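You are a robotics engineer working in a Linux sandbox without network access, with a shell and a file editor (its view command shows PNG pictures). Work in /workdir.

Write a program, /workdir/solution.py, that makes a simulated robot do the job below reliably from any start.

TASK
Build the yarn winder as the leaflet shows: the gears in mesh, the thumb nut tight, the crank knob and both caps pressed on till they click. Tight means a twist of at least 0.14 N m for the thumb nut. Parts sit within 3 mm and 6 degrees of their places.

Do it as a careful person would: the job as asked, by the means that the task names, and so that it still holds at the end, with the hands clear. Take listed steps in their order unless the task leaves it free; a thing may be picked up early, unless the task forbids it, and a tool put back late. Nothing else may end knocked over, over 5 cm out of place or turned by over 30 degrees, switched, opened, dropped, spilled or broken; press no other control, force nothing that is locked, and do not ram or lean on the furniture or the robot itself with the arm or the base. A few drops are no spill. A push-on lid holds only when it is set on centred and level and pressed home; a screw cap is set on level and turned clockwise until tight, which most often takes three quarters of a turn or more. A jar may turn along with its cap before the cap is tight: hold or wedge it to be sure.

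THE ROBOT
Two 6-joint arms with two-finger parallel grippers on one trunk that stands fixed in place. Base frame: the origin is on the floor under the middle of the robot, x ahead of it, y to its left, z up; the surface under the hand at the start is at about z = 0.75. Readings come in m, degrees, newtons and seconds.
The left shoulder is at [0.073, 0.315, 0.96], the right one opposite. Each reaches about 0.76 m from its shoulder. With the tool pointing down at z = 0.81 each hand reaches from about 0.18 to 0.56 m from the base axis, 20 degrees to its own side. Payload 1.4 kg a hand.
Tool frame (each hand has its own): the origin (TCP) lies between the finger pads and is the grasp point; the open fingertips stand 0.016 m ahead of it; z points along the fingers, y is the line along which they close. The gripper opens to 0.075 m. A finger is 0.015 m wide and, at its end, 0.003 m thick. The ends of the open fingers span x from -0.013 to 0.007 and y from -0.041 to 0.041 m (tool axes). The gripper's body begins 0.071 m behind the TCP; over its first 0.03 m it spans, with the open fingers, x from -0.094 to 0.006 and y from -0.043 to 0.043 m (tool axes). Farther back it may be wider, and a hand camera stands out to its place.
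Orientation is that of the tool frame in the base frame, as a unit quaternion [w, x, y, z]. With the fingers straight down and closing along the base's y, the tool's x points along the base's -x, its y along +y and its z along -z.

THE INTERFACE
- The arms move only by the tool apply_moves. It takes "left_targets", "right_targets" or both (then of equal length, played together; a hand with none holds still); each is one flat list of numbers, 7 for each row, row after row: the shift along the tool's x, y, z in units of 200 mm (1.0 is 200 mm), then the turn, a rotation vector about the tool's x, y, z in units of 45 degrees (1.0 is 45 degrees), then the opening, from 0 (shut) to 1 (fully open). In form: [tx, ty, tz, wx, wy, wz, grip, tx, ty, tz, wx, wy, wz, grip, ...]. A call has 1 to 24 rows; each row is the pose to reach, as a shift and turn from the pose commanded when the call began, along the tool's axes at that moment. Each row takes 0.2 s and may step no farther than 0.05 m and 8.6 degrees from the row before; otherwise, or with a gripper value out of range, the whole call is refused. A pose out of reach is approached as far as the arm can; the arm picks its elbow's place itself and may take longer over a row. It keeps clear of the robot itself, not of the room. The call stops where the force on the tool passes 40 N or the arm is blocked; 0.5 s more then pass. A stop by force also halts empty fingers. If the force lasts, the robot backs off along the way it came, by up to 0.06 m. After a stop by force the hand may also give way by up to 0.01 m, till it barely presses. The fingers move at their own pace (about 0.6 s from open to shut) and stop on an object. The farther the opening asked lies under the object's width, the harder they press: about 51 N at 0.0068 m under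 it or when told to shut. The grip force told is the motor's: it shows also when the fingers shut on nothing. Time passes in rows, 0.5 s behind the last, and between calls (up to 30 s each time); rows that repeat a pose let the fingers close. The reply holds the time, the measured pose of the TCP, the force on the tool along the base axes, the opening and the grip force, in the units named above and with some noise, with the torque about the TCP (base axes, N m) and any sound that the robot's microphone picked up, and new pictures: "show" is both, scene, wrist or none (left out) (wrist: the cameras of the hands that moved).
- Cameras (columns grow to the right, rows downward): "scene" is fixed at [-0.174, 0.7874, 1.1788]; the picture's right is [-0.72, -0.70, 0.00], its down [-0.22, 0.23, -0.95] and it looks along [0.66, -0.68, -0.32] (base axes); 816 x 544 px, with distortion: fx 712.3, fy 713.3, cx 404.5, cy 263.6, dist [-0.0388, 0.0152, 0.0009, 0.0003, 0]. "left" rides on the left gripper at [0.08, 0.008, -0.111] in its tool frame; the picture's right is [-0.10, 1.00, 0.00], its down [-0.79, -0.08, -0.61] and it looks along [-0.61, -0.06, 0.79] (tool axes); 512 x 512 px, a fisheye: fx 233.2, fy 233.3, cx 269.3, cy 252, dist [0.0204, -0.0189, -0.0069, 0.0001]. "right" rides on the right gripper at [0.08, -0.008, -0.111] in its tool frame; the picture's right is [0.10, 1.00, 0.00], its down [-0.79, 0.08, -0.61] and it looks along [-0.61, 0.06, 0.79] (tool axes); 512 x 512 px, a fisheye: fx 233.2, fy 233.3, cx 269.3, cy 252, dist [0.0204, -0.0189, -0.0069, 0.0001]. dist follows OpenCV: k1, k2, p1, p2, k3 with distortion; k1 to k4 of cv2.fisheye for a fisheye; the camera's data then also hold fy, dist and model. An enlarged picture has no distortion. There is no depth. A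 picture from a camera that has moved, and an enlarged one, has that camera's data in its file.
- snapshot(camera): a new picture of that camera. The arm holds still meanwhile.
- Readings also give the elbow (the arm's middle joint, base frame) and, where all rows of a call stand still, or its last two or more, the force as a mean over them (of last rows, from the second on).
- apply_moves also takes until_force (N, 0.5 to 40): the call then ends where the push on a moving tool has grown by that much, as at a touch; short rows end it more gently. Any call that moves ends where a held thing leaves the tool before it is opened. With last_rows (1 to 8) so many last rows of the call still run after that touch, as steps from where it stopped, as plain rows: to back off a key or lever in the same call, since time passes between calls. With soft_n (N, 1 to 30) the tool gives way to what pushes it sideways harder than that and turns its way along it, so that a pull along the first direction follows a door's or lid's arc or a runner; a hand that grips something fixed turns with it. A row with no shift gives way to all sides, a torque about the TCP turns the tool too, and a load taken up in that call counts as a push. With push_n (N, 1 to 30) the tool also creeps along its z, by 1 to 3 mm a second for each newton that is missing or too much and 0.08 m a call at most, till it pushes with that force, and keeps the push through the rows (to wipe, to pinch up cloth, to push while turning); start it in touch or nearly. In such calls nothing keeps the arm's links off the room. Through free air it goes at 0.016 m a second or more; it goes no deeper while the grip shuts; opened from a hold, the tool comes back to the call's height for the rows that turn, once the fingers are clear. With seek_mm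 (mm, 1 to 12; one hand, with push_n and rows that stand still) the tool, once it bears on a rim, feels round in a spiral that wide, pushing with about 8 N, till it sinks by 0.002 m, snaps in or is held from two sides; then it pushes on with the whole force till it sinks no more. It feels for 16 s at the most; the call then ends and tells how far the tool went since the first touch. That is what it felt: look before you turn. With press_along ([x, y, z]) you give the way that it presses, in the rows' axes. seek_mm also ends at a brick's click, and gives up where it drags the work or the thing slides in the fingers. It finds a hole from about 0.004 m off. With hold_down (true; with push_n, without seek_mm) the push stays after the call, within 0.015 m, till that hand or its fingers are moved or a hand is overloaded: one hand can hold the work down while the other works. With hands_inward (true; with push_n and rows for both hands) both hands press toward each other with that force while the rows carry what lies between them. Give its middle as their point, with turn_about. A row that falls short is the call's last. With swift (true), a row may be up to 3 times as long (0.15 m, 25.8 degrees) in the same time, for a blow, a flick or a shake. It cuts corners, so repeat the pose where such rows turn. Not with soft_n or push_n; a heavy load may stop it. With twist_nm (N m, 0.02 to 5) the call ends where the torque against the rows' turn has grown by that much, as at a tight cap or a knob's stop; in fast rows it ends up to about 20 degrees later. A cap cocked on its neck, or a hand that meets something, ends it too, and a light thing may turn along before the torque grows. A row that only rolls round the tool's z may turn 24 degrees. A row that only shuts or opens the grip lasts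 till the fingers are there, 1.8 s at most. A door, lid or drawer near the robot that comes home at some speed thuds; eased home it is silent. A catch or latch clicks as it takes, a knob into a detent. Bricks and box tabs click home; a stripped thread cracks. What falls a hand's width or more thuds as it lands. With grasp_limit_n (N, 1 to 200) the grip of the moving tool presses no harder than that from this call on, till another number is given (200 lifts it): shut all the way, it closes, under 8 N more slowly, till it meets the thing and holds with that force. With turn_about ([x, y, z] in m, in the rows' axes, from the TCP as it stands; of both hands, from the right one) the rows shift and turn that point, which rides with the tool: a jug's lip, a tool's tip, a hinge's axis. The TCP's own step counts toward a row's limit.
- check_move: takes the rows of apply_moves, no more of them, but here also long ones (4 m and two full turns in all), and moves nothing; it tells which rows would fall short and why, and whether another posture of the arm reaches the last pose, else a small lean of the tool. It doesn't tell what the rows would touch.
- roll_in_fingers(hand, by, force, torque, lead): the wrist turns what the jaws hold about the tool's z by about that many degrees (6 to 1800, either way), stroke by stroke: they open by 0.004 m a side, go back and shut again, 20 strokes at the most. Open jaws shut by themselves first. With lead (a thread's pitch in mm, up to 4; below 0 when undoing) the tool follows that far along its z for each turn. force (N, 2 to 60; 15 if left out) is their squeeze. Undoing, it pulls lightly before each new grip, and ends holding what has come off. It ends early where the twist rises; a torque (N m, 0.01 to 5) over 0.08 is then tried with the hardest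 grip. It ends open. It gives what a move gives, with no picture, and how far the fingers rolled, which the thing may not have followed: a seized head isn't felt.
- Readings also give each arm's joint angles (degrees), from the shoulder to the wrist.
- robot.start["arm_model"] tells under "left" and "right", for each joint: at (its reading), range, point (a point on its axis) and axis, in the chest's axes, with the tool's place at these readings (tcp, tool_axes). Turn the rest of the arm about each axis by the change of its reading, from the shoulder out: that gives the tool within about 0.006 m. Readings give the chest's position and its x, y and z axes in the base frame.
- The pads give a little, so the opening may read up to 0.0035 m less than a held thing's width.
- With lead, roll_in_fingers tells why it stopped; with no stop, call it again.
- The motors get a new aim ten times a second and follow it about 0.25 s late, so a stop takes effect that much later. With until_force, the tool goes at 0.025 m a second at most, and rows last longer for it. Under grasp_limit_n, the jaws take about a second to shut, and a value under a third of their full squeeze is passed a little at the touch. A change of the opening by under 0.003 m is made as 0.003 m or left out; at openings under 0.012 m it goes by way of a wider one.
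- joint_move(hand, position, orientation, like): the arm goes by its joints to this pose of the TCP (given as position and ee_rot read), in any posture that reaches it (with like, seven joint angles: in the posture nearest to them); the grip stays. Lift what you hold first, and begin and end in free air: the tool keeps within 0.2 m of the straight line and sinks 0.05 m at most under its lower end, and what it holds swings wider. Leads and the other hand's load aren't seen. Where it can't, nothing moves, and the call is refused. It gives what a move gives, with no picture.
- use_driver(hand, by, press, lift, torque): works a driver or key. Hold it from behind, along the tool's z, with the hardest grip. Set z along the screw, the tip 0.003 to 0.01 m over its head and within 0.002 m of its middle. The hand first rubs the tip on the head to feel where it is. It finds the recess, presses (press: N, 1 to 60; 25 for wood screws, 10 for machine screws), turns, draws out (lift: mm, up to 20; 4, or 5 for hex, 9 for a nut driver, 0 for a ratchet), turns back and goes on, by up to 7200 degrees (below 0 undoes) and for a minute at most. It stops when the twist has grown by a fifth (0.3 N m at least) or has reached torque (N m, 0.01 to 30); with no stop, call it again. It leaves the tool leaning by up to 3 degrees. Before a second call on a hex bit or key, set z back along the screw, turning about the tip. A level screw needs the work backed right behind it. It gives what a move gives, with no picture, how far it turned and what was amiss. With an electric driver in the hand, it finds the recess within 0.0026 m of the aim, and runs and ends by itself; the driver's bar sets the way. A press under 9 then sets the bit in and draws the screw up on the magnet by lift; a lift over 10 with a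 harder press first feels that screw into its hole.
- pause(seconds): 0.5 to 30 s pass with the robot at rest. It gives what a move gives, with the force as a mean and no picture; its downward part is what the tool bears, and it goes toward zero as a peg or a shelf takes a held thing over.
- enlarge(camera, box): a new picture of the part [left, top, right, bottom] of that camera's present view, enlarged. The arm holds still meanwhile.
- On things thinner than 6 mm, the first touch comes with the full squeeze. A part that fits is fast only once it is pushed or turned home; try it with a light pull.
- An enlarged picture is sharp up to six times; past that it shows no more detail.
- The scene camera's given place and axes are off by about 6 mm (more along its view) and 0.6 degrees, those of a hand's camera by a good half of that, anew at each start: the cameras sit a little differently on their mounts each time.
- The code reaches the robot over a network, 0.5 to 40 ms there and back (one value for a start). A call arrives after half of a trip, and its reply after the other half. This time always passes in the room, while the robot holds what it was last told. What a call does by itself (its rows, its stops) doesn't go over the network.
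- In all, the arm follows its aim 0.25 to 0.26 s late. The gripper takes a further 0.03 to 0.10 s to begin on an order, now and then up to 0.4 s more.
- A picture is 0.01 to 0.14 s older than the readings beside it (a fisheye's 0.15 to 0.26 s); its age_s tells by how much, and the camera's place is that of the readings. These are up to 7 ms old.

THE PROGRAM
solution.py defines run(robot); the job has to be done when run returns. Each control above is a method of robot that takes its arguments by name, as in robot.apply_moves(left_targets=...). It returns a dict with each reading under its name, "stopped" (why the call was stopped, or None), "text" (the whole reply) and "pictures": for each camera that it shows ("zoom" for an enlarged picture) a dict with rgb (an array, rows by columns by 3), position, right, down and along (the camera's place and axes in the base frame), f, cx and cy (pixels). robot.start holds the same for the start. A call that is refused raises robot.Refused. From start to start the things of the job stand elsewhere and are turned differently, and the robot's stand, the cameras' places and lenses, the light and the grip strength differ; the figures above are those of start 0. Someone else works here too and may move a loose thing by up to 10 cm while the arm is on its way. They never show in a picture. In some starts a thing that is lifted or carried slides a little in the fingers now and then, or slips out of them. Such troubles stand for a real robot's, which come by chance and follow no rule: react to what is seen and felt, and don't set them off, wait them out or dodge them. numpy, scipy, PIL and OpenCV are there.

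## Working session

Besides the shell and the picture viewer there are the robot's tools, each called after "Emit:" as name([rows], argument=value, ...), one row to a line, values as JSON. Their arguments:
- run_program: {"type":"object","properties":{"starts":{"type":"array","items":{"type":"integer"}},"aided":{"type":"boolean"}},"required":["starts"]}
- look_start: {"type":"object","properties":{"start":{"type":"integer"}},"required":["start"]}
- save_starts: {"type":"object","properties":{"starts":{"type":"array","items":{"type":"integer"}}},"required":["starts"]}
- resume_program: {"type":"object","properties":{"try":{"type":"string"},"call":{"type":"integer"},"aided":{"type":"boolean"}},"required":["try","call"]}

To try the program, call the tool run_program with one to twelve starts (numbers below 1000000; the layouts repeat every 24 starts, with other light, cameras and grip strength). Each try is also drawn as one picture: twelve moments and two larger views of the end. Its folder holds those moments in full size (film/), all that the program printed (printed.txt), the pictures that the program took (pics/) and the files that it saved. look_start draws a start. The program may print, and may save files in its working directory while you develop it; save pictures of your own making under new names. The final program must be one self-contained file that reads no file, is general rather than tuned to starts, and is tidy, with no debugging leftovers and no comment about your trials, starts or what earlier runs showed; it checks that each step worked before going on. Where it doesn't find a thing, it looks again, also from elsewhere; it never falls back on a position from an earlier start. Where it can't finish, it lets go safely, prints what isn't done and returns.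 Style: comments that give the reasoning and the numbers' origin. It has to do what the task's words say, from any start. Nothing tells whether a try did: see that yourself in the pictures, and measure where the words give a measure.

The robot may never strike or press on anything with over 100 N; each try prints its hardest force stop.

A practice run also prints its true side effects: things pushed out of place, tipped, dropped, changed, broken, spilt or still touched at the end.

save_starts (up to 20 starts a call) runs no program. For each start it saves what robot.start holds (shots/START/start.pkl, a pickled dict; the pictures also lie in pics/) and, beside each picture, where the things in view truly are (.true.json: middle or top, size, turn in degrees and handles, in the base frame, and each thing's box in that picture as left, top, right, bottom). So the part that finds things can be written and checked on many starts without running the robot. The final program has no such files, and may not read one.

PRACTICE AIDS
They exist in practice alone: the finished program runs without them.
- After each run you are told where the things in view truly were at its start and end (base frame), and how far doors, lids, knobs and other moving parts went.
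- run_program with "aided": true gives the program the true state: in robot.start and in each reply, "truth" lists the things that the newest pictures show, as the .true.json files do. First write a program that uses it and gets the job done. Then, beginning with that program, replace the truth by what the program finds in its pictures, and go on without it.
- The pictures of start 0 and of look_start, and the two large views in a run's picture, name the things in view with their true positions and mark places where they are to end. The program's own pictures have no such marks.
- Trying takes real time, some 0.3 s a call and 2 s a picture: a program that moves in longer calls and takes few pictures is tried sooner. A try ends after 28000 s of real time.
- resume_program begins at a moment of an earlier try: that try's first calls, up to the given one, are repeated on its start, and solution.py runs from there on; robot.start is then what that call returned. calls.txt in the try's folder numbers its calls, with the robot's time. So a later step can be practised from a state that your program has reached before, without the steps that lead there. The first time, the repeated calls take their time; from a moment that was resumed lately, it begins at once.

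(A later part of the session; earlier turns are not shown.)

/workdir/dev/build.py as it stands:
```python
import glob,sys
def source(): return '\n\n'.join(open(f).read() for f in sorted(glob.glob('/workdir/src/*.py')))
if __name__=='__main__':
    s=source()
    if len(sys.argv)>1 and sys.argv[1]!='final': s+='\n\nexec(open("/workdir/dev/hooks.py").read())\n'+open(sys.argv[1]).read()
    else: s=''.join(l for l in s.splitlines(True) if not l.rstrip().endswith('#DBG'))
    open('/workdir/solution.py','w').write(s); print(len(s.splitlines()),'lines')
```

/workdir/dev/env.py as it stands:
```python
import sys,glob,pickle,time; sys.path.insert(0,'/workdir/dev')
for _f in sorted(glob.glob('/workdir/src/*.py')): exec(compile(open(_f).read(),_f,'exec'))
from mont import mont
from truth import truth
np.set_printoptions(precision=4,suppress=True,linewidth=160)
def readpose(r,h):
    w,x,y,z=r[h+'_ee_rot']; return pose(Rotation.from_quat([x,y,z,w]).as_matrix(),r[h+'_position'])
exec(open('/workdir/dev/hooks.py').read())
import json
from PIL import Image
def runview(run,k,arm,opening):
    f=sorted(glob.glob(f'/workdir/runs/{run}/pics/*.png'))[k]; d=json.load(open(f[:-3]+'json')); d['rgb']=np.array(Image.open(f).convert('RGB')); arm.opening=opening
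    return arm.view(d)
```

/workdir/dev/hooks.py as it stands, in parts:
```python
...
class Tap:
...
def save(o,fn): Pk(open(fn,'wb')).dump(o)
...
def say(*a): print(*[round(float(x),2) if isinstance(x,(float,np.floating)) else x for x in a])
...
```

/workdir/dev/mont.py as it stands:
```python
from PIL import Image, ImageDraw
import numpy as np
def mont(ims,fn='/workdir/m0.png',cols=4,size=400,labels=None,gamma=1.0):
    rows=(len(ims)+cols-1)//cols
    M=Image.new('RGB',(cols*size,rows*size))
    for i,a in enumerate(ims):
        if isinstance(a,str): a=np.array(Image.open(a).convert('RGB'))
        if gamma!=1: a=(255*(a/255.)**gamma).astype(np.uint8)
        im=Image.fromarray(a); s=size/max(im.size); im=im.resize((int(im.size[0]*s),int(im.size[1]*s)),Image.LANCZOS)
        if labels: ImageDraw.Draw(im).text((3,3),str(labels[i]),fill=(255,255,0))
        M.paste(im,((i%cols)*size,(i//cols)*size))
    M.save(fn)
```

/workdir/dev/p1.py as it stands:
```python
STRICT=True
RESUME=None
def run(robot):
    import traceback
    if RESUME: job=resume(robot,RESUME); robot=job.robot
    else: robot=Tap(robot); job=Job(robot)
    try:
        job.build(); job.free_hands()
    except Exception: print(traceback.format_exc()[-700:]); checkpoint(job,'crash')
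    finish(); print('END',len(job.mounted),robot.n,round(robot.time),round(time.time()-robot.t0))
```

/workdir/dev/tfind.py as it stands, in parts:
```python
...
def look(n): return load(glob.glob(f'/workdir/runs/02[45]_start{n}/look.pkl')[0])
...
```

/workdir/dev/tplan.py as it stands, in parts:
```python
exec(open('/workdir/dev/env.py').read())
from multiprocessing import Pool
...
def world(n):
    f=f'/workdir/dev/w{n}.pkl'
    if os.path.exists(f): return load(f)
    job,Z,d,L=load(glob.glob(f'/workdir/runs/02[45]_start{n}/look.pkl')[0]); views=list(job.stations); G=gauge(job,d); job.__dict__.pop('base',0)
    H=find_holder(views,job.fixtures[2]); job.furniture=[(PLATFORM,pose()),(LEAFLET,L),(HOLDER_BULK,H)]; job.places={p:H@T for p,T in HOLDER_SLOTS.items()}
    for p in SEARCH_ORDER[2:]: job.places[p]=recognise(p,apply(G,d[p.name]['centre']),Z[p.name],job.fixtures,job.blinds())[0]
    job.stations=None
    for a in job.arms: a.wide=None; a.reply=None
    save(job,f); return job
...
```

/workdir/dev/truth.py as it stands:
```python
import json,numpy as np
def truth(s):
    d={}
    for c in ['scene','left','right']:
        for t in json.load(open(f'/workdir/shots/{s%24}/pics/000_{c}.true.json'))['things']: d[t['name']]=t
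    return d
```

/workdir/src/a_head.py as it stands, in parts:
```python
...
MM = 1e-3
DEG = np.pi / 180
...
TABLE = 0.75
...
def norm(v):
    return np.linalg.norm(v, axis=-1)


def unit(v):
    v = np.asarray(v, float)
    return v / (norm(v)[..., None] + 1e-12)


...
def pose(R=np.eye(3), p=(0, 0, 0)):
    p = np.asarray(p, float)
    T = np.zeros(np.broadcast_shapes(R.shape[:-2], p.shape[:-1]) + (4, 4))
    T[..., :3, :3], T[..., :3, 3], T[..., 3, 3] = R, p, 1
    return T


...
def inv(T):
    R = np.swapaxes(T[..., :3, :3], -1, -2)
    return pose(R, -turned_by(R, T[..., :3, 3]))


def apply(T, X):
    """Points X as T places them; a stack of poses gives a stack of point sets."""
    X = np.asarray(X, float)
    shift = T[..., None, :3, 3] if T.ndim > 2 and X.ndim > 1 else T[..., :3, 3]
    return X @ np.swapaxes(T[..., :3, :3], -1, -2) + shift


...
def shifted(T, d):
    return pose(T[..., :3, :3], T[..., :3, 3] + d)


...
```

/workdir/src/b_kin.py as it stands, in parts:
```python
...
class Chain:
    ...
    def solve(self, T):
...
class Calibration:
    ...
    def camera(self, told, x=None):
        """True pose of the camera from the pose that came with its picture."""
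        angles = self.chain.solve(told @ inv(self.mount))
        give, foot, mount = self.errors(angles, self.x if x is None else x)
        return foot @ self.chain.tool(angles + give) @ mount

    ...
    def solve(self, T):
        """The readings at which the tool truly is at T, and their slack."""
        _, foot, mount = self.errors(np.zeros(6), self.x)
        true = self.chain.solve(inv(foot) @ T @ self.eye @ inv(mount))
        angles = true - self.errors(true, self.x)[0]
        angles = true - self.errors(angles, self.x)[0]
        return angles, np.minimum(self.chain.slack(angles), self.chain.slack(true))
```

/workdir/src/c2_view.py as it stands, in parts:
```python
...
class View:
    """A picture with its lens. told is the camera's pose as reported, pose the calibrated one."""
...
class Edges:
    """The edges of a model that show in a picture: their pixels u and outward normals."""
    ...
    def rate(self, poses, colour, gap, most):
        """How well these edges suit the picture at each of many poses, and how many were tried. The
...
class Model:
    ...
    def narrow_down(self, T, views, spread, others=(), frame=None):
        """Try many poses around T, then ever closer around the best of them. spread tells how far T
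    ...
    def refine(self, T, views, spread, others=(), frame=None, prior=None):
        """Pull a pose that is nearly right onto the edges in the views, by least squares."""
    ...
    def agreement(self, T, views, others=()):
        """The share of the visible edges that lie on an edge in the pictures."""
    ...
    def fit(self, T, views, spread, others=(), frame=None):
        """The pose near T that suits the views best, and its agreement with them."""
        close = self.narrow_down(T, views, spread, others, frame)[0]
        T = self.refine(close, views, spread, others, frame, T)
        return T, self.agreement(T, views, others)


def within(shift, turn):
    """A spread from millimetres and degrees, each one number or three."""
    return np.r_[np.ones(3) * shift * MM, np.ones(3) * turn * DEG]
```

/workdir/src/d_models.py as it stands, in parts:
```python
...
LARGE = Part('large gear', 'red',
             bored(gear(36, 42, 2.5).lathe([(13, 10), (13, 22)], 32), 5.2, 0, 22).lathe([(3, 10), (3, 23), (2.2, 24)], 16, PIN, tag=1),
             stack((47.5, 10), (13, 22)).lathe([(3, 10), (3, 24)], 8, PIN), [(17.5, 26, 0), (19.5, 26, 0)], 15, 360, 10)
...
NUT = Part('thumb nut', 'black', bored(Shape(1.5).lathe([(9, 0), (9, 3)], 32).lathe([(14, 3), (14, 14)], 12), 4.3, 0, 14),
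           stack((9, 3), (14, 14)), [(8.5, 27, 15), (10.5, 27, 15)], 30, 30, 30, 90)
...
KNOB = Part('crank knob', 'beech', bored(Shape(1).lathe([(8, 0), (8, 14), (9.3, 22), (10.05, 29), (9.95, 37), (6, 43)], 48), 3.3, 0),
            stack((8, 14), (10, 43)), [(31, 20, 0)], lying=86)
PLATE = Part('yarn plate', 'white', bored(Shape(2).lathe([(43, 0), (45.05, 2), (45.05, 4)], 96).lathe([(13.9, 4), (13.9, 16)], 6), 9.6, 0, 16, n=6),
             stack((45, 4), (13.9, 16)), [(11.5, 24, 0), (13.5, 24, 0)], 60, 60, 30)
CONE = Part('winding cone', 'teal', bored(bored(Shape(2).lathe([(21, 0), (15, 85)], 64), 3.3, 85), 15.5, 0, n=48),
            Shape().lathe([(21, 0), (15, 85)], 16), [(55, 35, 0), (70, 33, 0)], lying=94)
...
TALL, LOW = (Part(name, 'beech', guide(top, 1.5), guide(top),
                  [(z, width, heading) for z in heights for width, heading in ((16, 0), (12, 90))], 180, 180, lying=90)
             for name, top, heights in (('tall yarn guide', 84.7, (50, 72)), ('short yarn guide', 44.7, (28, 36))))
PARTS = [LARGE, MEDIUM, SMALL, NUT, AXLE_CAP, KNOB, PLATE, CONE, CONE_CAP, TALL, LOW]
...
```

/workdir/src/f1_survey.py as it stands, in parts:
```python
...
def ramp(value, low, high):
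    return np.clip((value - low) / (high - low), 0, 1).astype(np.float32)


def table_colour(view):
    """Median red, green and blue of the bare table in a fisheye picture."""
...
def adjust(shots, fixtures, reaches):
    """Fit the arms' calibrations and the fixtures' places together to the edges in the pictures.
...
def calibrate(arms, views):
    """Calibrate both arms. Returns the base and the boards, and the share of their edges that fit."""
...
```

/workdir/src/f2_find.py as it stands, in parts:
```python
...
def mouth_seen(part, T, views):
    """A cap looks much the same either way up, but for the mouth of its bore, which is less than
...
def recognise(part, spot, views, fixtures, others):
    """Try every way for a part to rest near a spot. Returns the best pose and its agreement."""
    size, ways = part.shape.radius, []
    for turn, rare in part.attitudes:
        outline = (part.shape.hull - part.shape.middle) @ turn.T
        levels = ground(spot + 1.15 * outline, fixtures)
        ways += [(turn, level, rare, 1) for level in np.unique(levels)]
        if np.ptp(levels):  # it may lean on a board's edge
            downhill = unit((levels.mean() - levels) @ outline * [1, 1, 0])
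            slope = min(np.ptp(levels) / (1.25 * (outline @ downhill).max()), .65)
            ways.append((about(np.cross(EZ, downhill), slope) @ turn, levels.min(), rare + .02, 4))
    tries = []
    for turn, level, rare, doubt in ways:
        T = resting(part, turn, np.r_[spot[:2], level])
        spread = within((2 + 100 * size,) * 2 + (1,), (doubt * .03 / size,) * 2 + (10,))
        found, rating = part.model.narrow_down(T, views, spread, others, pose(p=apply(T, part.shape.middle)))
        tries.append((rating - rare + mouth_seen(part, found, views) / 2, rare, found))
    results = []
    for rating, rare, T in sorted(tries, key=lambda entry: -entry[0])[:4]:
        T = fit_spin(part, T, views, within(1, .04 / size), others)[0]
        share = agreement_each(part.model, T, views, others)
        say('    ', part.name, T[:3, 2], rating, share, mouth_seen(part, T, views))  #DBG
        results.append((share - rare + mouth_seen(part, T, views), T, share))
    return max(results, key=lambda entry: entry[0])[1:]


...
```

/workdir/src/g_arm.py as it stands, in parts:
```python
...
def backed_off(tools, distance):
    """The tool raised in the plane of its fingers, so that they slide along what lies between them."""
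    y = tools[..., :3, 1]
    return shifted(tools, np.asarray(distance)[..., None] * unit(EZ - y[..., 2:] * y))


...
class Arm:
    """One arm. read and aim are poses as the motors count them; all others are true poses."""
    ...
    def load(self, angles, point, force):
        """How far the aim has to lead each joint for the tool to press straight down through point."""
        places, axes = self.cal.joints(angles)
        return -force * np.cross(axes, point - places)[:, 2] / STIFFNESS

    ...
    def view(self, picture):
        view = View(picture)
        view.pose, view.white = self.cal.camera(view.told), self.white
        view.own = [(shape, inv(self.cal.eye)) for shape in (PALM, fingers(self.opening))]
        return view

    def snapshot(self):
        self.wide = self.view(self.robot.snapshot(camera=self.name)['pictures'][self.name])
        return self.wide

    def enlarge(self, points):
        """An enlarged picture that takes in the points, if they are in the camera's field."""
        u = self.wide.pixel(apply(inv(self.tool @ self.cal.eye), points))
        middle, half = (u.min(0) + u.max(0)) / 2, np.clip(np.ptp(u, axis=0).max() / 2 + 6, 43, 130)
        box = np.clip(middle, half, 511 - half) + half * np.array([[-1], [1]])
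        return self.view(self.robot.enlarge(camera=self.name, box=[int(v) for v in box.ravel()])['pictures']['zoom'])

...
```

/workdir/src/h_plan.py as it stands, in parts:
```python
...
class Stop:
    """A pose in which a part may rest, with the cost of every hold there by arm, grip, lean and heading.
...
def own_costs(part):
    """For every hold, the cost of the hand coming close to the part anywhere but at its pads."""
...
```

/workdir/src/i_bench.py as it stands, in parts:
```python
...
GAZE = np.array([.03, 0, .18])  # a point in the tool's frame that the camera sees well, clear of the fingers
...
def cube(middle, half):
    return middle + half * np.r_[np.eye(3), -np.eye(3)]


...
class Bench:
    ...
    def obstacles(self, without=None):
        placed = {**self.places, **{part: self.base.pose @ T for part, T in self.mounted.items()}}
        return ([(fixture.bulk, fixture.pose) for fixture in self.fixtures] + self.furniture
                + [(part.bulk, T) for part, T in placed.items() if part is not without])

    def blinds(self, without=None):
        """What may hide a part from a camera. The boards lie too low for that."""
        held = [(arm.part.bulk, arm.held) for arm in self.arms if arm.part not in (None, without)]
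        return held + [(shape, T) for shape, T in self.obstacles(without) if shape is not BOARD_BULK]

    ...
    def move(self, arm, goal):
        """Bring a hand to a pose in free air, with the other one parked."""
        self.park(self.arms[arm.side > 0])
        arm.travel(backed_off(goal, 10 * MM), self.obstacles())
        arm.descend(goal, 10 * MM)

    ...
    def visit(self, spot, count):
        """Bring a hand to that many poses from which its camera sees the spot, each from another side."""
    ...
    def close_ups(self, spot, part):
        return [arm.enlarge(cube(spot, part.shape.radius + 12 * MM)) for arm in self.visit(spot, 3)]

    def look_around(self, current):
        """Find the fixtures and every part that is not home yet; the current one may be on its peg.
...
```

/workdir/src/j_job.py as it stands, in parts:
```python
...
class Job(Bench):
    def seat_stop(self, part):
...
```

```bash
cd /workdir && grep -v '^     ' runs/026_start3/printed.txt | head -40; cat runs/026_start3/calls.txt | awk '{print $1,$2,$3,$4}' | sed -n '1,3p;40,44p;185,195p'; ls runs/026_start3 runs/026_start3/pics | head -30
```

```text
 calibration [0.93, 0.8, 0.78]
 calibration [0.94, 0.64, 0.64]
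calibrated 0.93
found tall yarn guide 0.75 err 1.8 tilt 1/0
found short yarn guide 0.79 err 2.0 tilt 0/0
found large gear 0.58 err 3.0 tilt 0/0
found medium gear 0.61 err 3.2 tilt 1/0
found small gear 0.72 err 2.6 tilt 0/0
found winding cone 0.46 err 1.9 tilt 1/0
found yarn plate 0.59 err 2.1 tilt 1/0
found thumb nut 0.61 err 3.4 tilt 2/0
found axle cap 0.87 err 3.0 tilt 1/0
found cone cap 0.73 err 1.6 tilt 1/0
found crank knob 0.66 err 2.6 tilt 86/86
grasp large gear left 1 20.0 0.59
 lies [-1.77 -1.55  1.26 -0.02  0.15 -0.2 ] 0.3
While fitting the large gear: the large gear is not where it was.
Traceback (most recent call last):
  File "solution.py", line 1871, in run
    job.build(); job.free_hands()
    ~~~~~~~~~^^
  File "solution.py", line 1853, in build
    self.mount(part)
    ~~~~~~~~~~^^^^^^
  File "solution.py", line 1811, in mount
    arm, seat = self.fetch(part)
  File "solution.py", line 1657, in fetch
    arm = self.grasp(part, costs)
  File "solution.py", line 1625, in grasp
    raise Trouble('the %s is not where it was' % part.name)
<run_path>.Trouble: the large gear is not where it was

[checkpoint 190 crash 415 s]
END 0 190 415 381
1 2.2 s apply_moves
2 4.9 s apply_moves
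3 4.9 s snapshot
40 70.6 s enlarge
41 70.7 s enlarge
42 79.0 s apply_moves
43 81.0 s apply_moves
44 81.0 s enlarge
185 402.5 s apply_moves
186 404.6 s apply_moves
187 404.6 s enlarge
188 412.4 s apply_moves
189 414.7 s apply_moves
190 414.7 s enlarge
runs/026_start3:
calls.txt
film
film.png
job190.pkl
ov
pics
printed.txt
solution.py

runs/026_start3/pics:
000_left.json
000_left.png
000_right.json
000_right.png
000_scene.json
000_scene.png
003_left.json
003_left.png
006_left.json
006_left.png
008_left.json
008_left.png
011_left.json
011_left.png
013_left.json
013_left.png
016_left.json
016_left.png
018_left.json
```

View /workdir/m0.png

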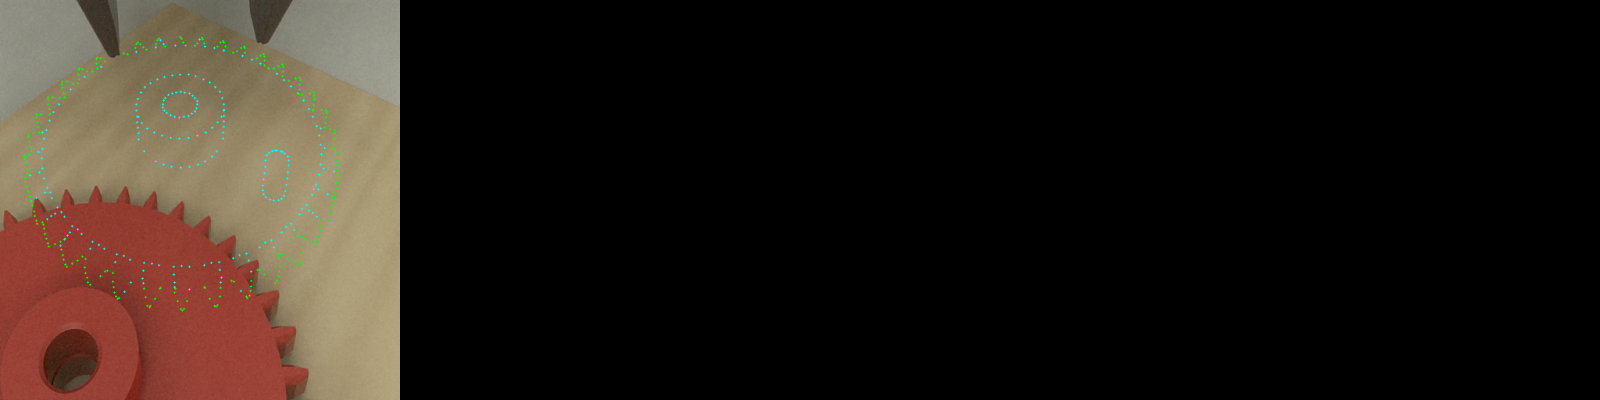

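```bash
cd /workdir
cat > dev/t.py <<'EOF'
exec(open('/workdir/dev/env.py').read())
from multiprocessing import Pool
cv2.setNumThreads(1); say=lambda *a:None
def one(n):
    job,Z,d,L=load(glob.glob(f'/workdir/runs/02[45]_start{n}/look.pkl')[0]); w=load(f'/workdir/dev/w{n}.pkl'); rng=np.random.default_rng(n); out=[]
    for p in PARTS:
        T=w.places[p]; oth=w.blinds(p)
        for v in Z[p.name]:
            for k,dist in enumerate((0,.012,.02+p.shape.radius*.6)):
                a=rng.uniform(0,7); S=shifted(T,dist*np.array([np.cos(a),np.sin(a),0]))
                F,sh=p.model.fit(S,[v],within(2.5,(1,1,3)),oth)
                e=Edges(v,p.shape,F,oth)
                if len(e.u)<9: continue
                tot,cnt=e.rate(F[None],p.colour,.6*MM,200)
                if k and norm((F-T)[:3,3])<.002: continue
                out.append((PARTS.index(p),k,sh,tot[0]/(cnt+10),n))
    return out
with Pool(2) as P: R=np.vstack(P.map(one,[0,1,2,4,5,6,9,10,11,15,17,22,23],1))
np.save('/tmp/R.npy',R); np.set_printoptions(precision=2)
for i,p in enumerate(PARTS):
    t=R[(R[:,0]==i)&(R[:,1]==0)]; f=R[(R[:,0]==i)&(R[:,1]>0)]
    print(p.name.ljust(17),'share true',np.percentile(t[:,2],[0,10,50]),'false',np.percentile(f[:,2],[50,90,100]),'| rating true',np.percentile(t[:,3],[0,10,50]),'false',np.percentile(f[:,3],[50,90,100]))
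EOF
export OMP_NUM_THREADS=1; time python3 dev/t.py
```

```text
large gear        share true [0.68 0.7  0.82] false [0.22 0.55 0.87] | rating true [0.97 1.04 1.2 ] false [0.31 1.12 1.3 ]
medium gear       share true [0.64 0.71 0.81] false [0.17 0.47 0.73] | rating true [0.78 0.9  1.18] false [0.27 1.06 1.32]
small gear        share true [0.7  0.76 0.84] false [0.21 0.71 0.88] | rating true [0.87 0.95 1.06] false [0.27 1.08 1.15]
thumb nut         share true [0.37 0.54 0.79] false [0.19 0.52 0.74] | rating true [0.76 0.91 1.06] false [0.23 1.02 1.28]
axle cap          share true [0.23 0.46 0.82] false [0.19 0.66 0.9 ] | rating true [0.69 0.81 1.18] false [0.25 1.08 1.51]
crank knob        share true [0.23 0.58 0.83] false [0.17 0.53 0.8 ] | rating true [1.04 1.11 1.39] false [0.26 1.24 1.44]
yarn plate        share true [0.67 0.73 0.83] false [0.09 0.57 0.81] | rating true [0.59 0.73 0.83] false [0.17 0.69 0.82]
winding cone      share true [0.53 0.69 0.86] false [0.22 0.58 0.67] | rating true [0.7  0.99 1.08] false [0.31 0.97 1.25]
cone cap          share true [0.69 0.8  0.9 ] false [0.1  0.62 0.91] | rating true [0.58 0.78 1.06] false [0.26 0.84 1.34]
tall yarn guide   share true [0.54 0.71 0.81] false [0.26 0.63 0.74] | rating true [0.7  0.79 0.97] false [0.32 0.96 1.2 ]
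short yarn guide  share true [0.55 0.68 0.75] false [0.19 0.61 0.83] | rating true [0.67 0.73 0.83] false [0.28 0.8  0.96]
real	0m40.617s
user	1m13.582s
sys	0m0.906s
```

```bash
cd /workdir && cat > dev/t.py <<'EOF'
exec(open('/workdir/dev/env.py').read())
job=load('runs/026_start3/job190.pkl')
fs=sorted(glob.glob('runs/026_start3/pics/*zoom.png')); print(len(fs)); ims=[]
def zv(f):
    d=json.load(open(f[:-3]+'json')); d['rgb']=np.array(Image.open(f).convert('RGB'))
    arm=job.arms[int(np.argmin([abs(a.cal.chain.solve(View(d).told@inv(a.cal.mount))[0]) + 9*(d.get('camera',a.name)!=a.name) for a in job.arms]))]
    return d,arm
print(json.load(open(fs[5][:-3]+'json')))
mont(fs[8:11]+fs[17:20]+fs[26:29]+fs[35:38],cols=6,size=260)
EOF
python3 dev/t.py; sed -n '42,100p' runs/026_start3/calls.txt | grep enlarge | cut -c1-120 | head -20
```

```text
48
{'position': [0.4066, -0.352, 1.0139], 'right': [0.1225, 0.9908, -0.0581], 'down': [0.3276, 0.0149, 0.9448], 'along': [0.9368, -0.1348, -0.3227], 'f': 1047.6, 'cx': 246.4, 'cy': 835.2, 'age_s': 0.234}
44 81.0 s enlarge
47 86.2 s enlarge
50 93.5 s enlarge
53 99.3 s enlarge
56 104.3 s enlarge
59 111.6 s enlarge
63 120.3 s enlarge
66 126.0 s enlarge
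70 134.3 s enlarge
73 142.1 s enlarge
76 147.8 s enlarge
80 156.2 s enlarge
83 164.3 s enlarge
86 169.8 s enlarge
89 177.1 s enlarge
93 192.2 s enlarge
96 197.7 s enlarge
100 205.8 s enlarge
```

View /workdir/m0.png

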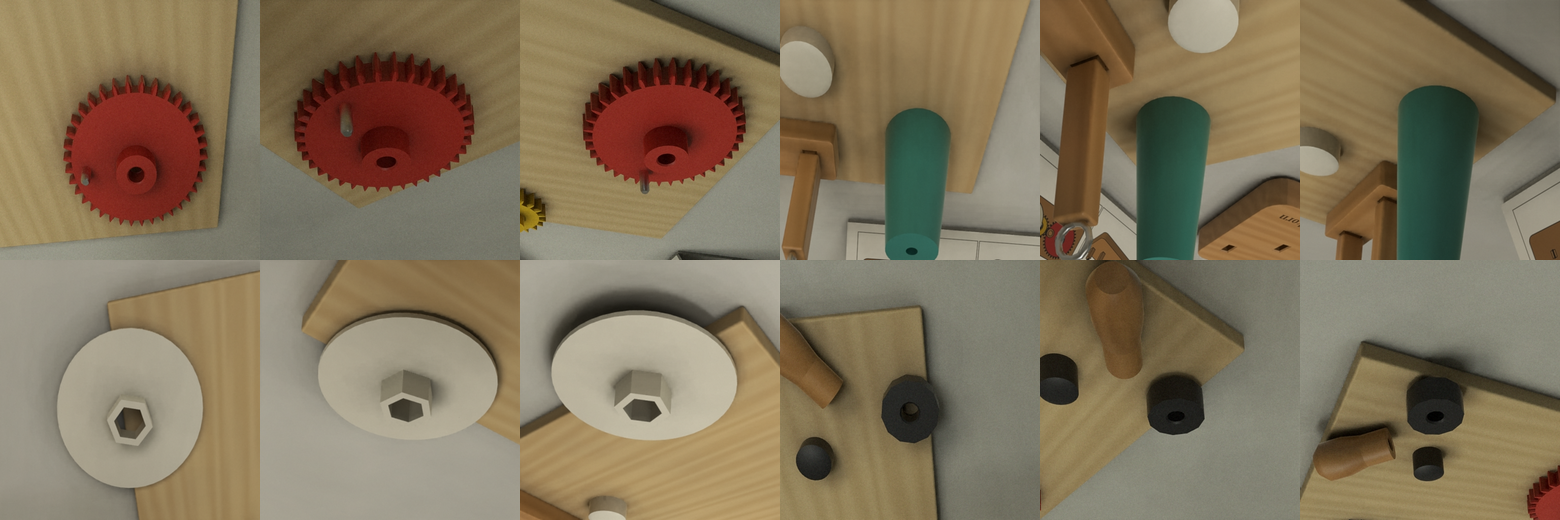

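```bash
cd /workdir && python3 - <<'EOF'
s=open('src/c2_view.py').read()
s=s.replace('''        """The pose near T that suits the views best, and its agreement with them."""
        close = self.narrow_down(T, views, spread, others, frame)[0]
        T = self.refine(close, views, spread, others, frame, T)
        return T, self.agreement(T, views, others)''','''        """The pose near T that suits the views best, and its agreement with them. Wood grain offers
        edges everywhere, so they only count where the colours are right too."""
        close, rating = self.narrow_down(T, views, spread, others, frame)
        T = self.refine(close, views, spread, others, frame, T)
        return T, self.agreement(T, views, others) * float(ramp(rating, .25, .6))''')
open('src/c2_view.py','w').write(s)
s=open('src/f2_find.py').read()
s=s.replace("        say('    ', part.name, T[:3, 2], rating, share, mouth_seen(part, T, views))  #DBG\n","")
open('src/f2_find.py','w').write(s)
s=open('src/i_bench.py').read()
s=s.replace('''        return [arm.enlarge(cube(spot, part.shape.radius + 12 * MM)) for arm in self.visit(spot, 3)]''','''        middle = np.r_[spot[:2], TABLE + 6 * MM + part.height / 2]
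        field = np.r_[cube(middle, part.shape.radius + 8 * MM), cube(spot, part.shape.radius + 8 * MM)[[0, 1, 3, 4]]]
        return [arm.enlarge(field) for arm in self.visit(middle, 3)]''')
open('src/i_bench.py','w').write(s)
EOF
cat > dev/p2.py <<'EOF'
STRICT=True
def run(robot):
    robot=Tap(robot); job=Job(robot); S=[]
    tour=job.tour
    def t():
        v=tour(); S.extend((k,[w]) for k in (0,1) for w in v[k]); return v
    job.tour=t
    en=Arm.enlarge
    def e(arm,p):
        z=en(arm,p); S.append((job.arms.index(arm),[arm.snapshot(),z])); return z
    Arm.enlarge=e
    try: job.look_around(LARGE)
    except Trouble as x: print(x); job.look_around(LARGE)
    for p in (LARGE,NUT,CONE,PLATE,LOW,KNOB):
      for stop in (Stop(p,job.places[p],job.arms,job.obstacles(p)),)+((job.seat_stop(p),) if p is not KNOB else ()):
        c=stop.costs+own_costs(p); i=np.unravel_index(c.argmin(),c.shape)
        if c.min()<np.inf:
            arm=job.arms[i[0]]; arm.grip=.5; job.move(arm,backed_off(stop.pose@p.holds[i[1:]],max(.05,stop.rise))); S.append((i[0],[arm.snapshot()]))
    del job.tour
    save((job,S,robot.truth),'cal.pkl'); print('END',len(S),robot.n,round(robot.time),round(time.time()-robot.t0))
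EOF
python3 dev/build.py dev/p2.py
```

```text
1885 lines
```

Emit:
run_program(starts=[3,8,12,19], aided=true)

```text
start 3: the program crashed; ended at 360 s after 204 calls; force stops 0; side effects: none; picture: runs/027_start3/film.png
truly, at the start (base frame, m): yarn winder base middle [0.506, -0.036, 0.827], turned -53.0 degrees; large gear middle [0.567, 0.285, 0.77], turned -90.0 degrees; medium gear middle [0.493, 0.164, 0.767], turned -87.0 degrees; small gear middle [0.427, 0.173, 0.779], turned 89.0 degrees; yarn plate middle [0.439, -0.412, 0.766], turned 43.0 degrees; winding cone middle [0.592, -0.26, 0.8], turned -36.0 degrees; tall yarn guide middle [0.602, -0.326, 0.814], turned -90.0 degrees; short yarn guide middle [0.602, -0.386, 0.794], turned -90.0 degrees; thumb nut middle [0.419, 0.336, 0.765], turned 3.0 degrees; axle cap middle [0.439, 0.284, 0.764], turned -9.0 degrees; crank knob middle [0.393, 0.286, 0.768], turned 40.0 degrees; cone cap middle [0.55, -0.323, 0.764], turned -158.0 degrees; cone board middle [0.507, -0.316, 0.762], turned -90.0 degrees; gear board middle [0.505, 0.245, 0.754], turned -90.0 degrees
truly, at the end (base frame, m): yarn winder base middle [0.506, -0.036, 0.827], turned -53.0 degrees; large gear middle [0.567, 0.285, 0.77], turned -90.0 degrees; medium gear middle [0.493, 0.164, 0.767], turned -87.0 degrees; small gear middle [0.427, 0.173, 0.779], turned 89.0 degrees; yarn plate middle [0.439, -0.412, 0.766], turned 43.0 degrees; winding cone middle [0.592, -0.26, 0.8], turned -36.0 degrees; tall yarn guide middle [0.602, -0.326, 0.814], turned -90.0 degrees; short yarn guide middle [0.602, -0.386, 0.794], turned -90.0 degrees; thumb nut middle [0.419, 0.336, 0.765], turned 3.0 degrees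; axle cap middle [0.439, 0.284, 0.764], turned -9.0 degrees; crank knob middle [0.393, 0.286, 0.768], turned 40.0 degrees; cone cap middle [0.55, -0.323, 0.764], turned -158.0 degrees; yarn winder leaflet middle [0.766, -0.096, 0.883], turned -88.0 degrees; cone board middle [0.507, -0.316, 0.762], turned -90.0 degrees; gear board middle [0.505, 0.245, 0.754], turned -90.0 degrees
 calibration [0.93, 0.8, 0.78]
 calibration [0.94, 0.63, 0.64]
calibrated 0.93
found tall yarn guide 0.81 err 1.8 tilt 0/0
found short yarn guide 0.79 err 2.1 tilt 0/0
found large gear 0.65 err 2.2 tilt 0/0
found medium gear 0.67 err 2.1 tilt 0/0
found small gear 0.78 err 1.9 tilt 0/0
found winding cone 0.87 err 1.0 tilt 0/0
found yarn plate 0.66 err 1.6 tilt 1/0
found thumb nut 0.7 err 1.5 tilt 2/0
found axle cap 0.91 err 2.1 tilt 0/0
found cone cap 0.8 err 1.0 tilt 1/0
found crank knob 0.69 err 2.5 tilt 86/86
Traceback (most recent call last):
  File "solution.py", line 1880, in run
    for stop in (Stop(p,job.places[p],job.arms,job.obstacles(p)),)+((job.seat_stop(p),) if p is not KNOB else ()):
                                                                     ~~~~~~~~~~~~~^^^
  File "solution.py", line 1591, in seat_stop
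    T, tolls = self.base.pose @ self.seat(part), 0.
                                ~~~~~~~~~^^^^^^
  File "solution.py", line 1436, in seat
    return T @ spin(yaw_of(mate))
                    ~~~~~~^^^^^^
  File "solution.py", line 90, in yaw_of
    return np.arctan2(T[1, 0], T[0, 0])
                      ~^^^^^^
TypeError: 'NoneType' object is not subscriptable

start 8: the program crashed; ended at 369 s after 208 calls; force stops 0; side effects: none; picture: runs/027_start8/film.png
truly, at the start (base frame, m): yarn winder base middle [0.452, 0.113, 0.827], turned 174.0 degrees; large gear middle [0.511, 0.45, 0.77], turned -90.0 degrees; medium gear middle [0.443, 0.35, 0.767], turned -90.0 degrees; small gear middle [0.358, 0.258, 0.771], turned 156.0 degrees; yarn plate middle [0.351, -0.212, 0.766], turned -31.0 degrees; winding cone middle [0.511, -0.12, 0.8], turned 45.0 degrees; tall yarn guide middle [0.558, -0.207, 0.814], turned -84.0 degrees; short yarn guide middle [0.564, -0.266, 0.794], turned -84.0 degrees; thumb nut middle [0.433, 0.463, 0.765], turned -118.0 degrees; axle cap middle [0.357, 0.462, 0.764], turned 132.0 degrees; crank knob middle [0.368, 0.331, 0.768], turned 158.0 degrees; cone cap middle [0.503, -0.227, 0.764], turned -47.0 degrees; cone board middle [0.463, -0.206, 0.762], turned -84.0 degrees; gear board middle [0.448, 0.41, 0.754], turned -90.0 degrees
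truly, at the end (base frame, m): yarn winder base middle [0.452, 0.113, 0.827], turned 174.0 degrees; large gear middle [0.511, 0.45, 0.77], turned -90.0 degrees; medium gear middle [0.443, 0.35, 0.767], turned -90.0 degrees; small gear middle [0.358, 0.258, 0.771], turned 156.0 degrees; yarn plate middle [0.351, -0.212, 0.766], turned -31.0 degrees; winding cone middle [0.511, -0.12, 0.8], turned 45.0 degrees; tall yarn guide middle [0.558, -0.207, 0.814], turned -84.0 degrees; short yarn guide middle [0.564, -0.266, 0.794], turned -84.0 degrees; thumb nut middle [0.433, 0.463, 0.765], turned -118.0 degrees; axle cap middle [0.357, 0.462, 0.764], turned 132.0 degrees; crank knob middle [0.368, 0.331, 0.768], turned 158.0 degrees; cone cap middle [0.503, -0.227, 0.764], turned -47.0 degrees; yarn winder leaflet middle [0.735, 0.106, 0.883], turned -86.0 degrees; gear board middle [0.448, 0.41, 0.754], turned -90.0 degrees; cone board middle [0.463, -0.206, 0.762], turned -84.0 degrees
 calibration [0.97, 0.66, 0.66]
 calibration [0.93, 0.68, 0.7]
calibrated 0.92
found tall yarn guide 0.84 err 1.7 tilt 0/0
found short yarn guide 0.77 err 1.1 tilt 0/0
found large gear 0.81 err 1.8 tilt 0/0
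found medium gear 0.77 err 1.6 tilt 0/0
found small gear 0.74 err 2.1 tilt 0/0
found winding cone 0.95 err 0.9 tilt 0/0
found yarn plate 0.87 err 0.8 tilt 0/0
found thumb nut 0.76 err 2.3 tilt 1/0
found axle cap 0.91 err 1.4 tilt 1/0
found cone cap 0.9 err 2.2 tilt 1/0
found crank knob 0.76 err 2.0 tilt 85/86
Traceback (most recent call last):
  File "solution.py", line 1880, in run
    for stop in (Stop(p,job.places[p],job.arms,job.obstacles(p)),)+((job.seat_stop(p),) if p is not KNOB else ()):
                                                                     ~~~~~~~~~~~~~^^^
  File "solution.py", line 1591, in seat_stop
    T, tolls = self.base.pose @ self.seat(part), 0.
                                ~~~~~~~~~^^^^^^
  File "solution.py", line 1436, in seat
    return T @ spin(yaw_of(mate))
                    ~~~~~~^^^^^^
  File "solution.py", line 90, in yaw_of
    return np.arctan2(T[1, 0], T[0, 0])
                      ~^^^^^^
TypeError: 'NoneType' object is not subscriptable

start 12: the program crashed; ended at 422 s after 233 calls; force stops 0; side effects: none; picture: runs/027_start12/film.png
truly, at the start (base frame, m): yarn winder base middle [0.453, 0.115, 0.827], turned -89.0 degrees; large gear middle [0.464, 0.491, 0.77], turned 1.0 degrees; medium gear middle [0.3, 0.274, 0.763], turned -178.0 degrees; small gear middle [0.467, 0.302, 0.779], turned -145.0 degrees; yarn plate middle [0.401, -0.211, 0.766], turned -6.0 degrees; winding cone middle [0.504, -0.096, 0.8], turned 118.0 degrees; tall yarn guide middle [0.518, -0.205, 0.814], turned -104.0 degrees; short yarn guide middle [0.504, -0.264, 0.794], turned -104.0 degrees; thumb nut middle [0.453, 0.382, 0.765], turned 102.0 degrees; axle cap middle [0.392, 0.448, 0.764], turned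 6.0 degrees; crank knob middle [0.405, 0.342, 0.768], turned -177.0 degrees; cone cap middle [0.268, -0.197, 0.756], turned 89.0 degrees; gear board middle [0.405, 0.395, 0.754], turned -90.0 degrees; cone board middle [0.429, -0.173, 0.762], turned -104.0 degrees; yarn winder leaflet middle [0.66, 0.209, 0.883], turned -90.0 degrees
truly, at the end (base frame, m): yarn winder base middle [0.397, 0.128, 0.827], turned -85.0 degrees; large gear middle [0.464, 0.491, 0.77], turned 1.0 degrees; medium gear middle [0.3, 0.274, 0.763], turned -178.0 degrees; small gear middle [0.467, 0.302, 0.779], turned -145.0 degrees; yarn plate middle [0.401, -0.211, 0.766], turned -6.0 degrees; winding cone middle [0.504, -0.096, 0.8], turned 118.0 degrees; tall yarn guide middle [0.518, -0.205, 0.814], turned -104.0 degrees; short yarn guide middle [0.504, -0.264, 0.794], turned -104.0 degrees; thumb nut middle [0.453, 0.382, 0.765], turned 102.0 degrees; axle cap middle [0.392, 0.448, 0.764], turned 6.0 degrees; crank knob middle [0.405, 0.342, 0.768], turned -177.0 degrees; cone cap middle [0.268, -0.197, 0.756], turned 89.0 degrees; yarn winder leaflet middle [0.66, 0.209, 0.883], turned -90.0 degrees; cone board middle [0.429, -0.173, 0.762], turned -104.0 degrees; gear board middle [0.405, 0.395, 0.754], turned -90.0 degrees
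 calibration [0.79, 0.55, 0.56]
 calibration [0.94, 0.91, 0.78]
calibrated 0.85
found tall yarn guide 0.8 err 1.7 tilt 1/0
found short yarn guide 0.77 err 1.5 tilt 0/0
found large gear 0.82 err 2.0 tilt 0/0
found medium gear 0.36 err 2.9 tilt 0/10
found small gear 0.76 err 1.6 tilt 1/0
found winding cone 0.87 err 0.5 tilt 0/0
found yarn plate 0.62 err 1.9 tilt 0/0
found thumb nut 0.74 err 1.2 tilt 1/0
found axle cap 0.82 err 1.8 tilt 1/0
found cone cap 0.79 err 2.6 tilt 0/0
found crank knob 0.81 err 1.9 tilt 86/86
Traceback (most recent call last):
  File "solution.py", line 1880, in run
    for stop in (Stop(p,job.places[p],job.arms,job.obstacles(p)),)+((job.seat_stop(p),) if p is not KNOB else ()):
                                                                     ~~~~~~~~~~~~~^^^
  File "solution.py", line 1591, in seat_stop
    T, tolls = self.base.pose @ self.seat(part), 0.
                                ~~~~~~~~~^^^^^^
  File "solution.py", line 1436, in seat
    return T @ spin(yaw_of(mate))
                    ~~~~~~^^^^^^
  File "solution.py", line 90, in yaw_of
    return np.arctan2(T[1, 0], T[0, 0])
                      ~^^^^^^
TypeError: 'NoneType' object is not subscriptable

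start 19: the program crashed; ended at 373 s after 209 calls; force stops 0; side effects: none; picture: runs/027_start19/film.png
truly, at the start (base frame, m): yarn winder base middle [0.528, 0.024, 0.827], turned -87.0 degrees; large gear middle [0.495, 0.414, 0.767], turned -13.0 degrees; medium gear middle [0.347, 0.249, 0.767], turned 110.0 degrees; small gear middle [0.531, 0.249, 0.779], turned -80.0 degrees; yarn plate middle [0.319, -0.121, 0.763], turned 83.0 degrees; winding cone middle [0.551, -0.223, 0.8], turned -12.0 degrees; tall yarn guide middle [0.527, -0.288, 0.814], turned -98.0 degrees; short yarn guide middle [0.519, -0.347, 0.794], turned -98.0 degrees; thumb nut middle [0.435, 0.3, 0.765], turned -61.0 degrees; axle cap middle [0.368, 0.328, 0.764], turned -131.0 degrees; crank knob middle [0.373, 0.182, 0.763], turned -44.0 degrees; cone cap middle [0.321, -0.261, 0.764], turned 8.0 degrees; cone board middle [0.434, -0.265, 0.762], turned -98.0 degrees; gear board middle [0.453, 0.294, 0.754], turned -93.0 degrees
truly, at the end (base frame, m): yarn winder base middle [0.528, 0.024, 0.827], turned -87.0 degrees; large gear middle [0.495, 0.414, 0.767], turned -13.0 degrees; medium gear middle [0.347, 0.249, 0.767], turned 110.0 degrees; small gear middle [0.531, 0.249, 0.779], turned -80.0 degrees; yarn plate middle [0.319, -0.121, 0.763], turned 83.0 degrees; winding cone middle [0.551, -0.223, 0.8], turned -12.0 degrees; tall yarn guide middle [0.527, -0.288, 0.814], turned -98.0 degrees; short yarn guide middle [0.519, -0.347, 0.794], turned -98.0 degrees; thumb nut middle [0.435, 0.3, 0.765], turned -61.0 degrees; axle cap middle [0.368, 0.328, 0.764], turned -131.0 degrees; crank knob middle [0.373, 0.182, 0.763], turned -44.0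 degrees; cone cap middle [0.321, -0.261, 0.764], turned 8.0 degrees; yarn winder leaflet middle [0.738, 0.101, 0.883], turned -90.0 degrees; gear board middle [0.453, 0.294, 0.754], turned -93.0 degrees; cone board middle [0.434, -0.265, 0.762], turned -98.0 degrees
 calibration [0.94, 0.68, 0.7]
 calibration [0.91, 0.63, 0.67]
calibrated 0.92
found tall yarn guide 0.76 err 1.5 tilt 0/0
found short yarn guide 0.77 err 1.8 tilt 0/0
found large gear 0.77 err 2.1 tilt 6/7
found medium gear 0.83 err 1.0 tilt 0/0
found small gear 0.8 err 1.7 tilt 0/0
found winding cone 0.86 err 0.7 tilt 1/0
found yarn plate 0.66 err 0.7 tilt 6/6
found thumb nut 0.8 err 1.5 tilt 0/0
found axle cap 0.94 err 0.6 tilt 0/0
found cone cap 0.89 err 1.6 tilt 1/0
found crank knob 0.83 err 0.8 tilt 100/100
Traceback (most recent call last):
  File "solution.py", line 1880, in run
    for stop in (Stop(p,job.places[p],job.arms,job.obstacles(p)),)+((job.seat_stop(p),) if p is not KNOB else ()):
                                                                     ~~~~~~~~~~~~~^^^
  File "solution.py", line 1591, in seat_stop
    T, tolls = self.base.pose @ self.seat(part), 0.
                                ~~~~~~~~~^^^^^^
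  File "solution.py", line 1436, in seat
    return T @ spin(yaw_of(mate))
                    ~~~~~~^^^^^^
  File "solution.py", line 90, in yaw_of
    return np.arctan2(T[1, 0], T[0, 0])
                      ~^^^^^^
TypeError: 'NoneType' object is not subscriptable
```

```bash
cd /workdir
cat > dev/replay.py <<'EOF'
exec(open('/workdir/dev/env.py').read())
class Fake:
    def __init__(s,n): s.start=pickle.load(open(f'/workdir/shots/{n}/start.pkl','rb')); s.start.setdefault('text',''); s.truth=truth(n); s.n=0; s.time=0
def pic(f):
    d=json.load(open(f[:-3]+'json')); d['rgb']=np.array(Image.open(f).convert('RGB')); return d
def wides(run,n):
    job=Job(Fake(n)); W=[[],[]]
    for k,a in enumerate(job.arms):
        a.opening=0.
        W[k]=[a.view(pic(f)) for f in sorted(glob.glob(f'/workdir/runs/{run}_start{n}/pics/*_{a.name}.png'))[1:]]
        a.white=np.median([unit(table_colour(v)) for v in W[k][:9]],0)
        for v in W[k]: v.white=a.white
    return job,W
EOF
cat > dev/t.py <<'EOF'
exec(open('/workdir/dev/replay.py').read())
from multiprocessing import Pool
cv2.setNumThreads(1); np.set_printoptions(precision=1)
def resid(job,W,fx):
    out=[]
    for a,vs in zip(job.arms,W):
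        for v in vs[10:]:
            T=a.cal.camera(v.told); p=apply(T@inv(a.cal.mount),GAZE); out.append(apply(v.pose@inv(T),p)-p)
    return np.array(out)*1e3
def one(n):
    job,W=wides('027',n); t0=time.time(); fx,q=calibrate(job.arms,[w[:9] for w in W]); x0=[a.cal.x.copy() for a in job.arms]; f0=[f.pose for f in fx]; t1=time.time()
    shots=[(a.cal,[v]) for a,vs in zip(job.arms,W) for v in vs[:9]+vs[10:]]
    q2=adjust(shots,fx,(5,3,2,1.5,1,1)); t2=time.time(); r1=resid(job,W,fx); x1=[a.cal.x.copy() for a in job.arms]
    G=f0[0]@inv(fx[0].pose)
    for a,x in zip(job.arms,x0): a.cal.x=x
    for vs in W:
        for v in vs: v.pose=G@v.pose
    r0=resid(job,W,fx)
    print(n,[len(w) for w in W],'q %.2f %.2f t %.0f %.0f'%(q,q2,t1-t0,t2-t1),'before rms',np.sqrt((r0**2).mean(0)),'max',abs(r0).max(0),'after',np.sqrt((r1**2).mean(0)),abs(r1).max(0),'\n',(x1[0][:12]-x0[0][:12])/DEG,(x1[0][12:15]-x0[0][12:15])/MM,flush=True)
with Pool(2) as P: P.map(one,[3,8,19,12],1)
EOF
export OMP_NUM_THREADS=1; python3 dev/t.py
```

```text
 calibration [0.96, 0.66, 0.66]
 calibration [0.93, 0.68, 0.7]
8 [33, 26] q 0.92 0.91 t 8 4 before rms [0.4 0.6 0.4] max [1.2 1.2 1.2] after [0.2 0.3 0.1] [0.3 1.  0.3] 
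 [-0.1 -0.2  0.3  0.   0.  -0.  -0.   0.  -0.   0.1  0.1  0. ] [2.5 0.6 0.4]
 calibration [0.93, 0.8, 0.78]
 calibration [0.94, 0.63, 0.64]
3 [32, 27] q 0.93 0.88 t 9 4 before rms [0.5 0.7 0.4] max [1.1 1.2 0.9] after [0.1 0.2 0.1] [0.4 0.5 0.3] 
 [ 0.  -0.1  0.6 -0.  -0.   0.1 -0.   0.  -0.1  0.2 -0.   0. ] [ 2.  -0.1  0.3]
 calibration [0.94, 0.68, 0.7]
 calibration [0.91, 0.63, 0.67]
19 [32, 27] q 0.92 0.89 t 9 4 before rms [0.5 0.5 0.5] max [1.2 1.  1.2] after [0.2 0.2 0.2] [0.6 0.4 0.3] 
 [ 0.  -0.2 -0.   0.4 -0.  -0.1 -0.   0.  -0.1  0.1  0.1 -0. ] [ 1.8  0.  -2.3]
 calibration [0.79, 0.54, 0.56]
 calibration [0.93, 0.91, 0.78]
12 [39, 26] q 0.85 0.85 t 8 4 before rms [0.8 0.7 0.6] max [1.8 1.7 1.7] after [0.2 0.1 0.1] [0.6 0.3 0.3] 
 [ 0.   0.2  0.6 -0.3 -0.  -0.   0.  -0.  -0.1 -0.   0.1  0. ] [ 0.1  0.5 -0.8]
```

```bash
cd /workdir && cat >> dev/replay.py <<'EOF'
def zooms(run,job):
    out=[]
    for f in sorted(glob.glob(f'/workdir/runs/{run}/pics/*zoom.png')):
        d=pic(f); k=int(os.path.basename(f)[:3]); nb=glob.glob(f'/workdir/runs/{run}/pics/{k+1:03}_*.png')
        a=job.arms['right' in nb[0]] if nb and 'zoom' not in nb[0] else job.arms[d['position'][1]<0]
        out.append((k,a.view(d)))
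    return out
EOF
cat > dev/t.py <<'EOF'
exec(open('/workdir/dev/replay.py').read())
job,W=wides('027',12); fx,q=calibrate(job.arms,[w[:9] for w in W]); job.fixtures=fx
Z=zooms('027_start12',job); print([k for k,_ in Z]); save((job,Z),'/tmp/z12.pkl')
mont([v.rgb[::-1,::-1] for _,v in Z[11:20]],cols=5,size=300)
EOF
export OMP_NUM_THREADS=1; python3 dev/t.py
```

```text
 calibration [0.79, 0.54, 0.56]
 calibration [0.93, 0.91, 0.78]
[52, 55, 60, 65, 71, 76, 81, 87, 93, 98, 104, 109, 113, 119, 124, 128, 134, 140, 145, 150, 155, 159, 164, 170, 174, 180, 184, 188, 193, 197, 201, 206, 210, 214, 219, 224, 229, 234, 240, 244, 248]
```

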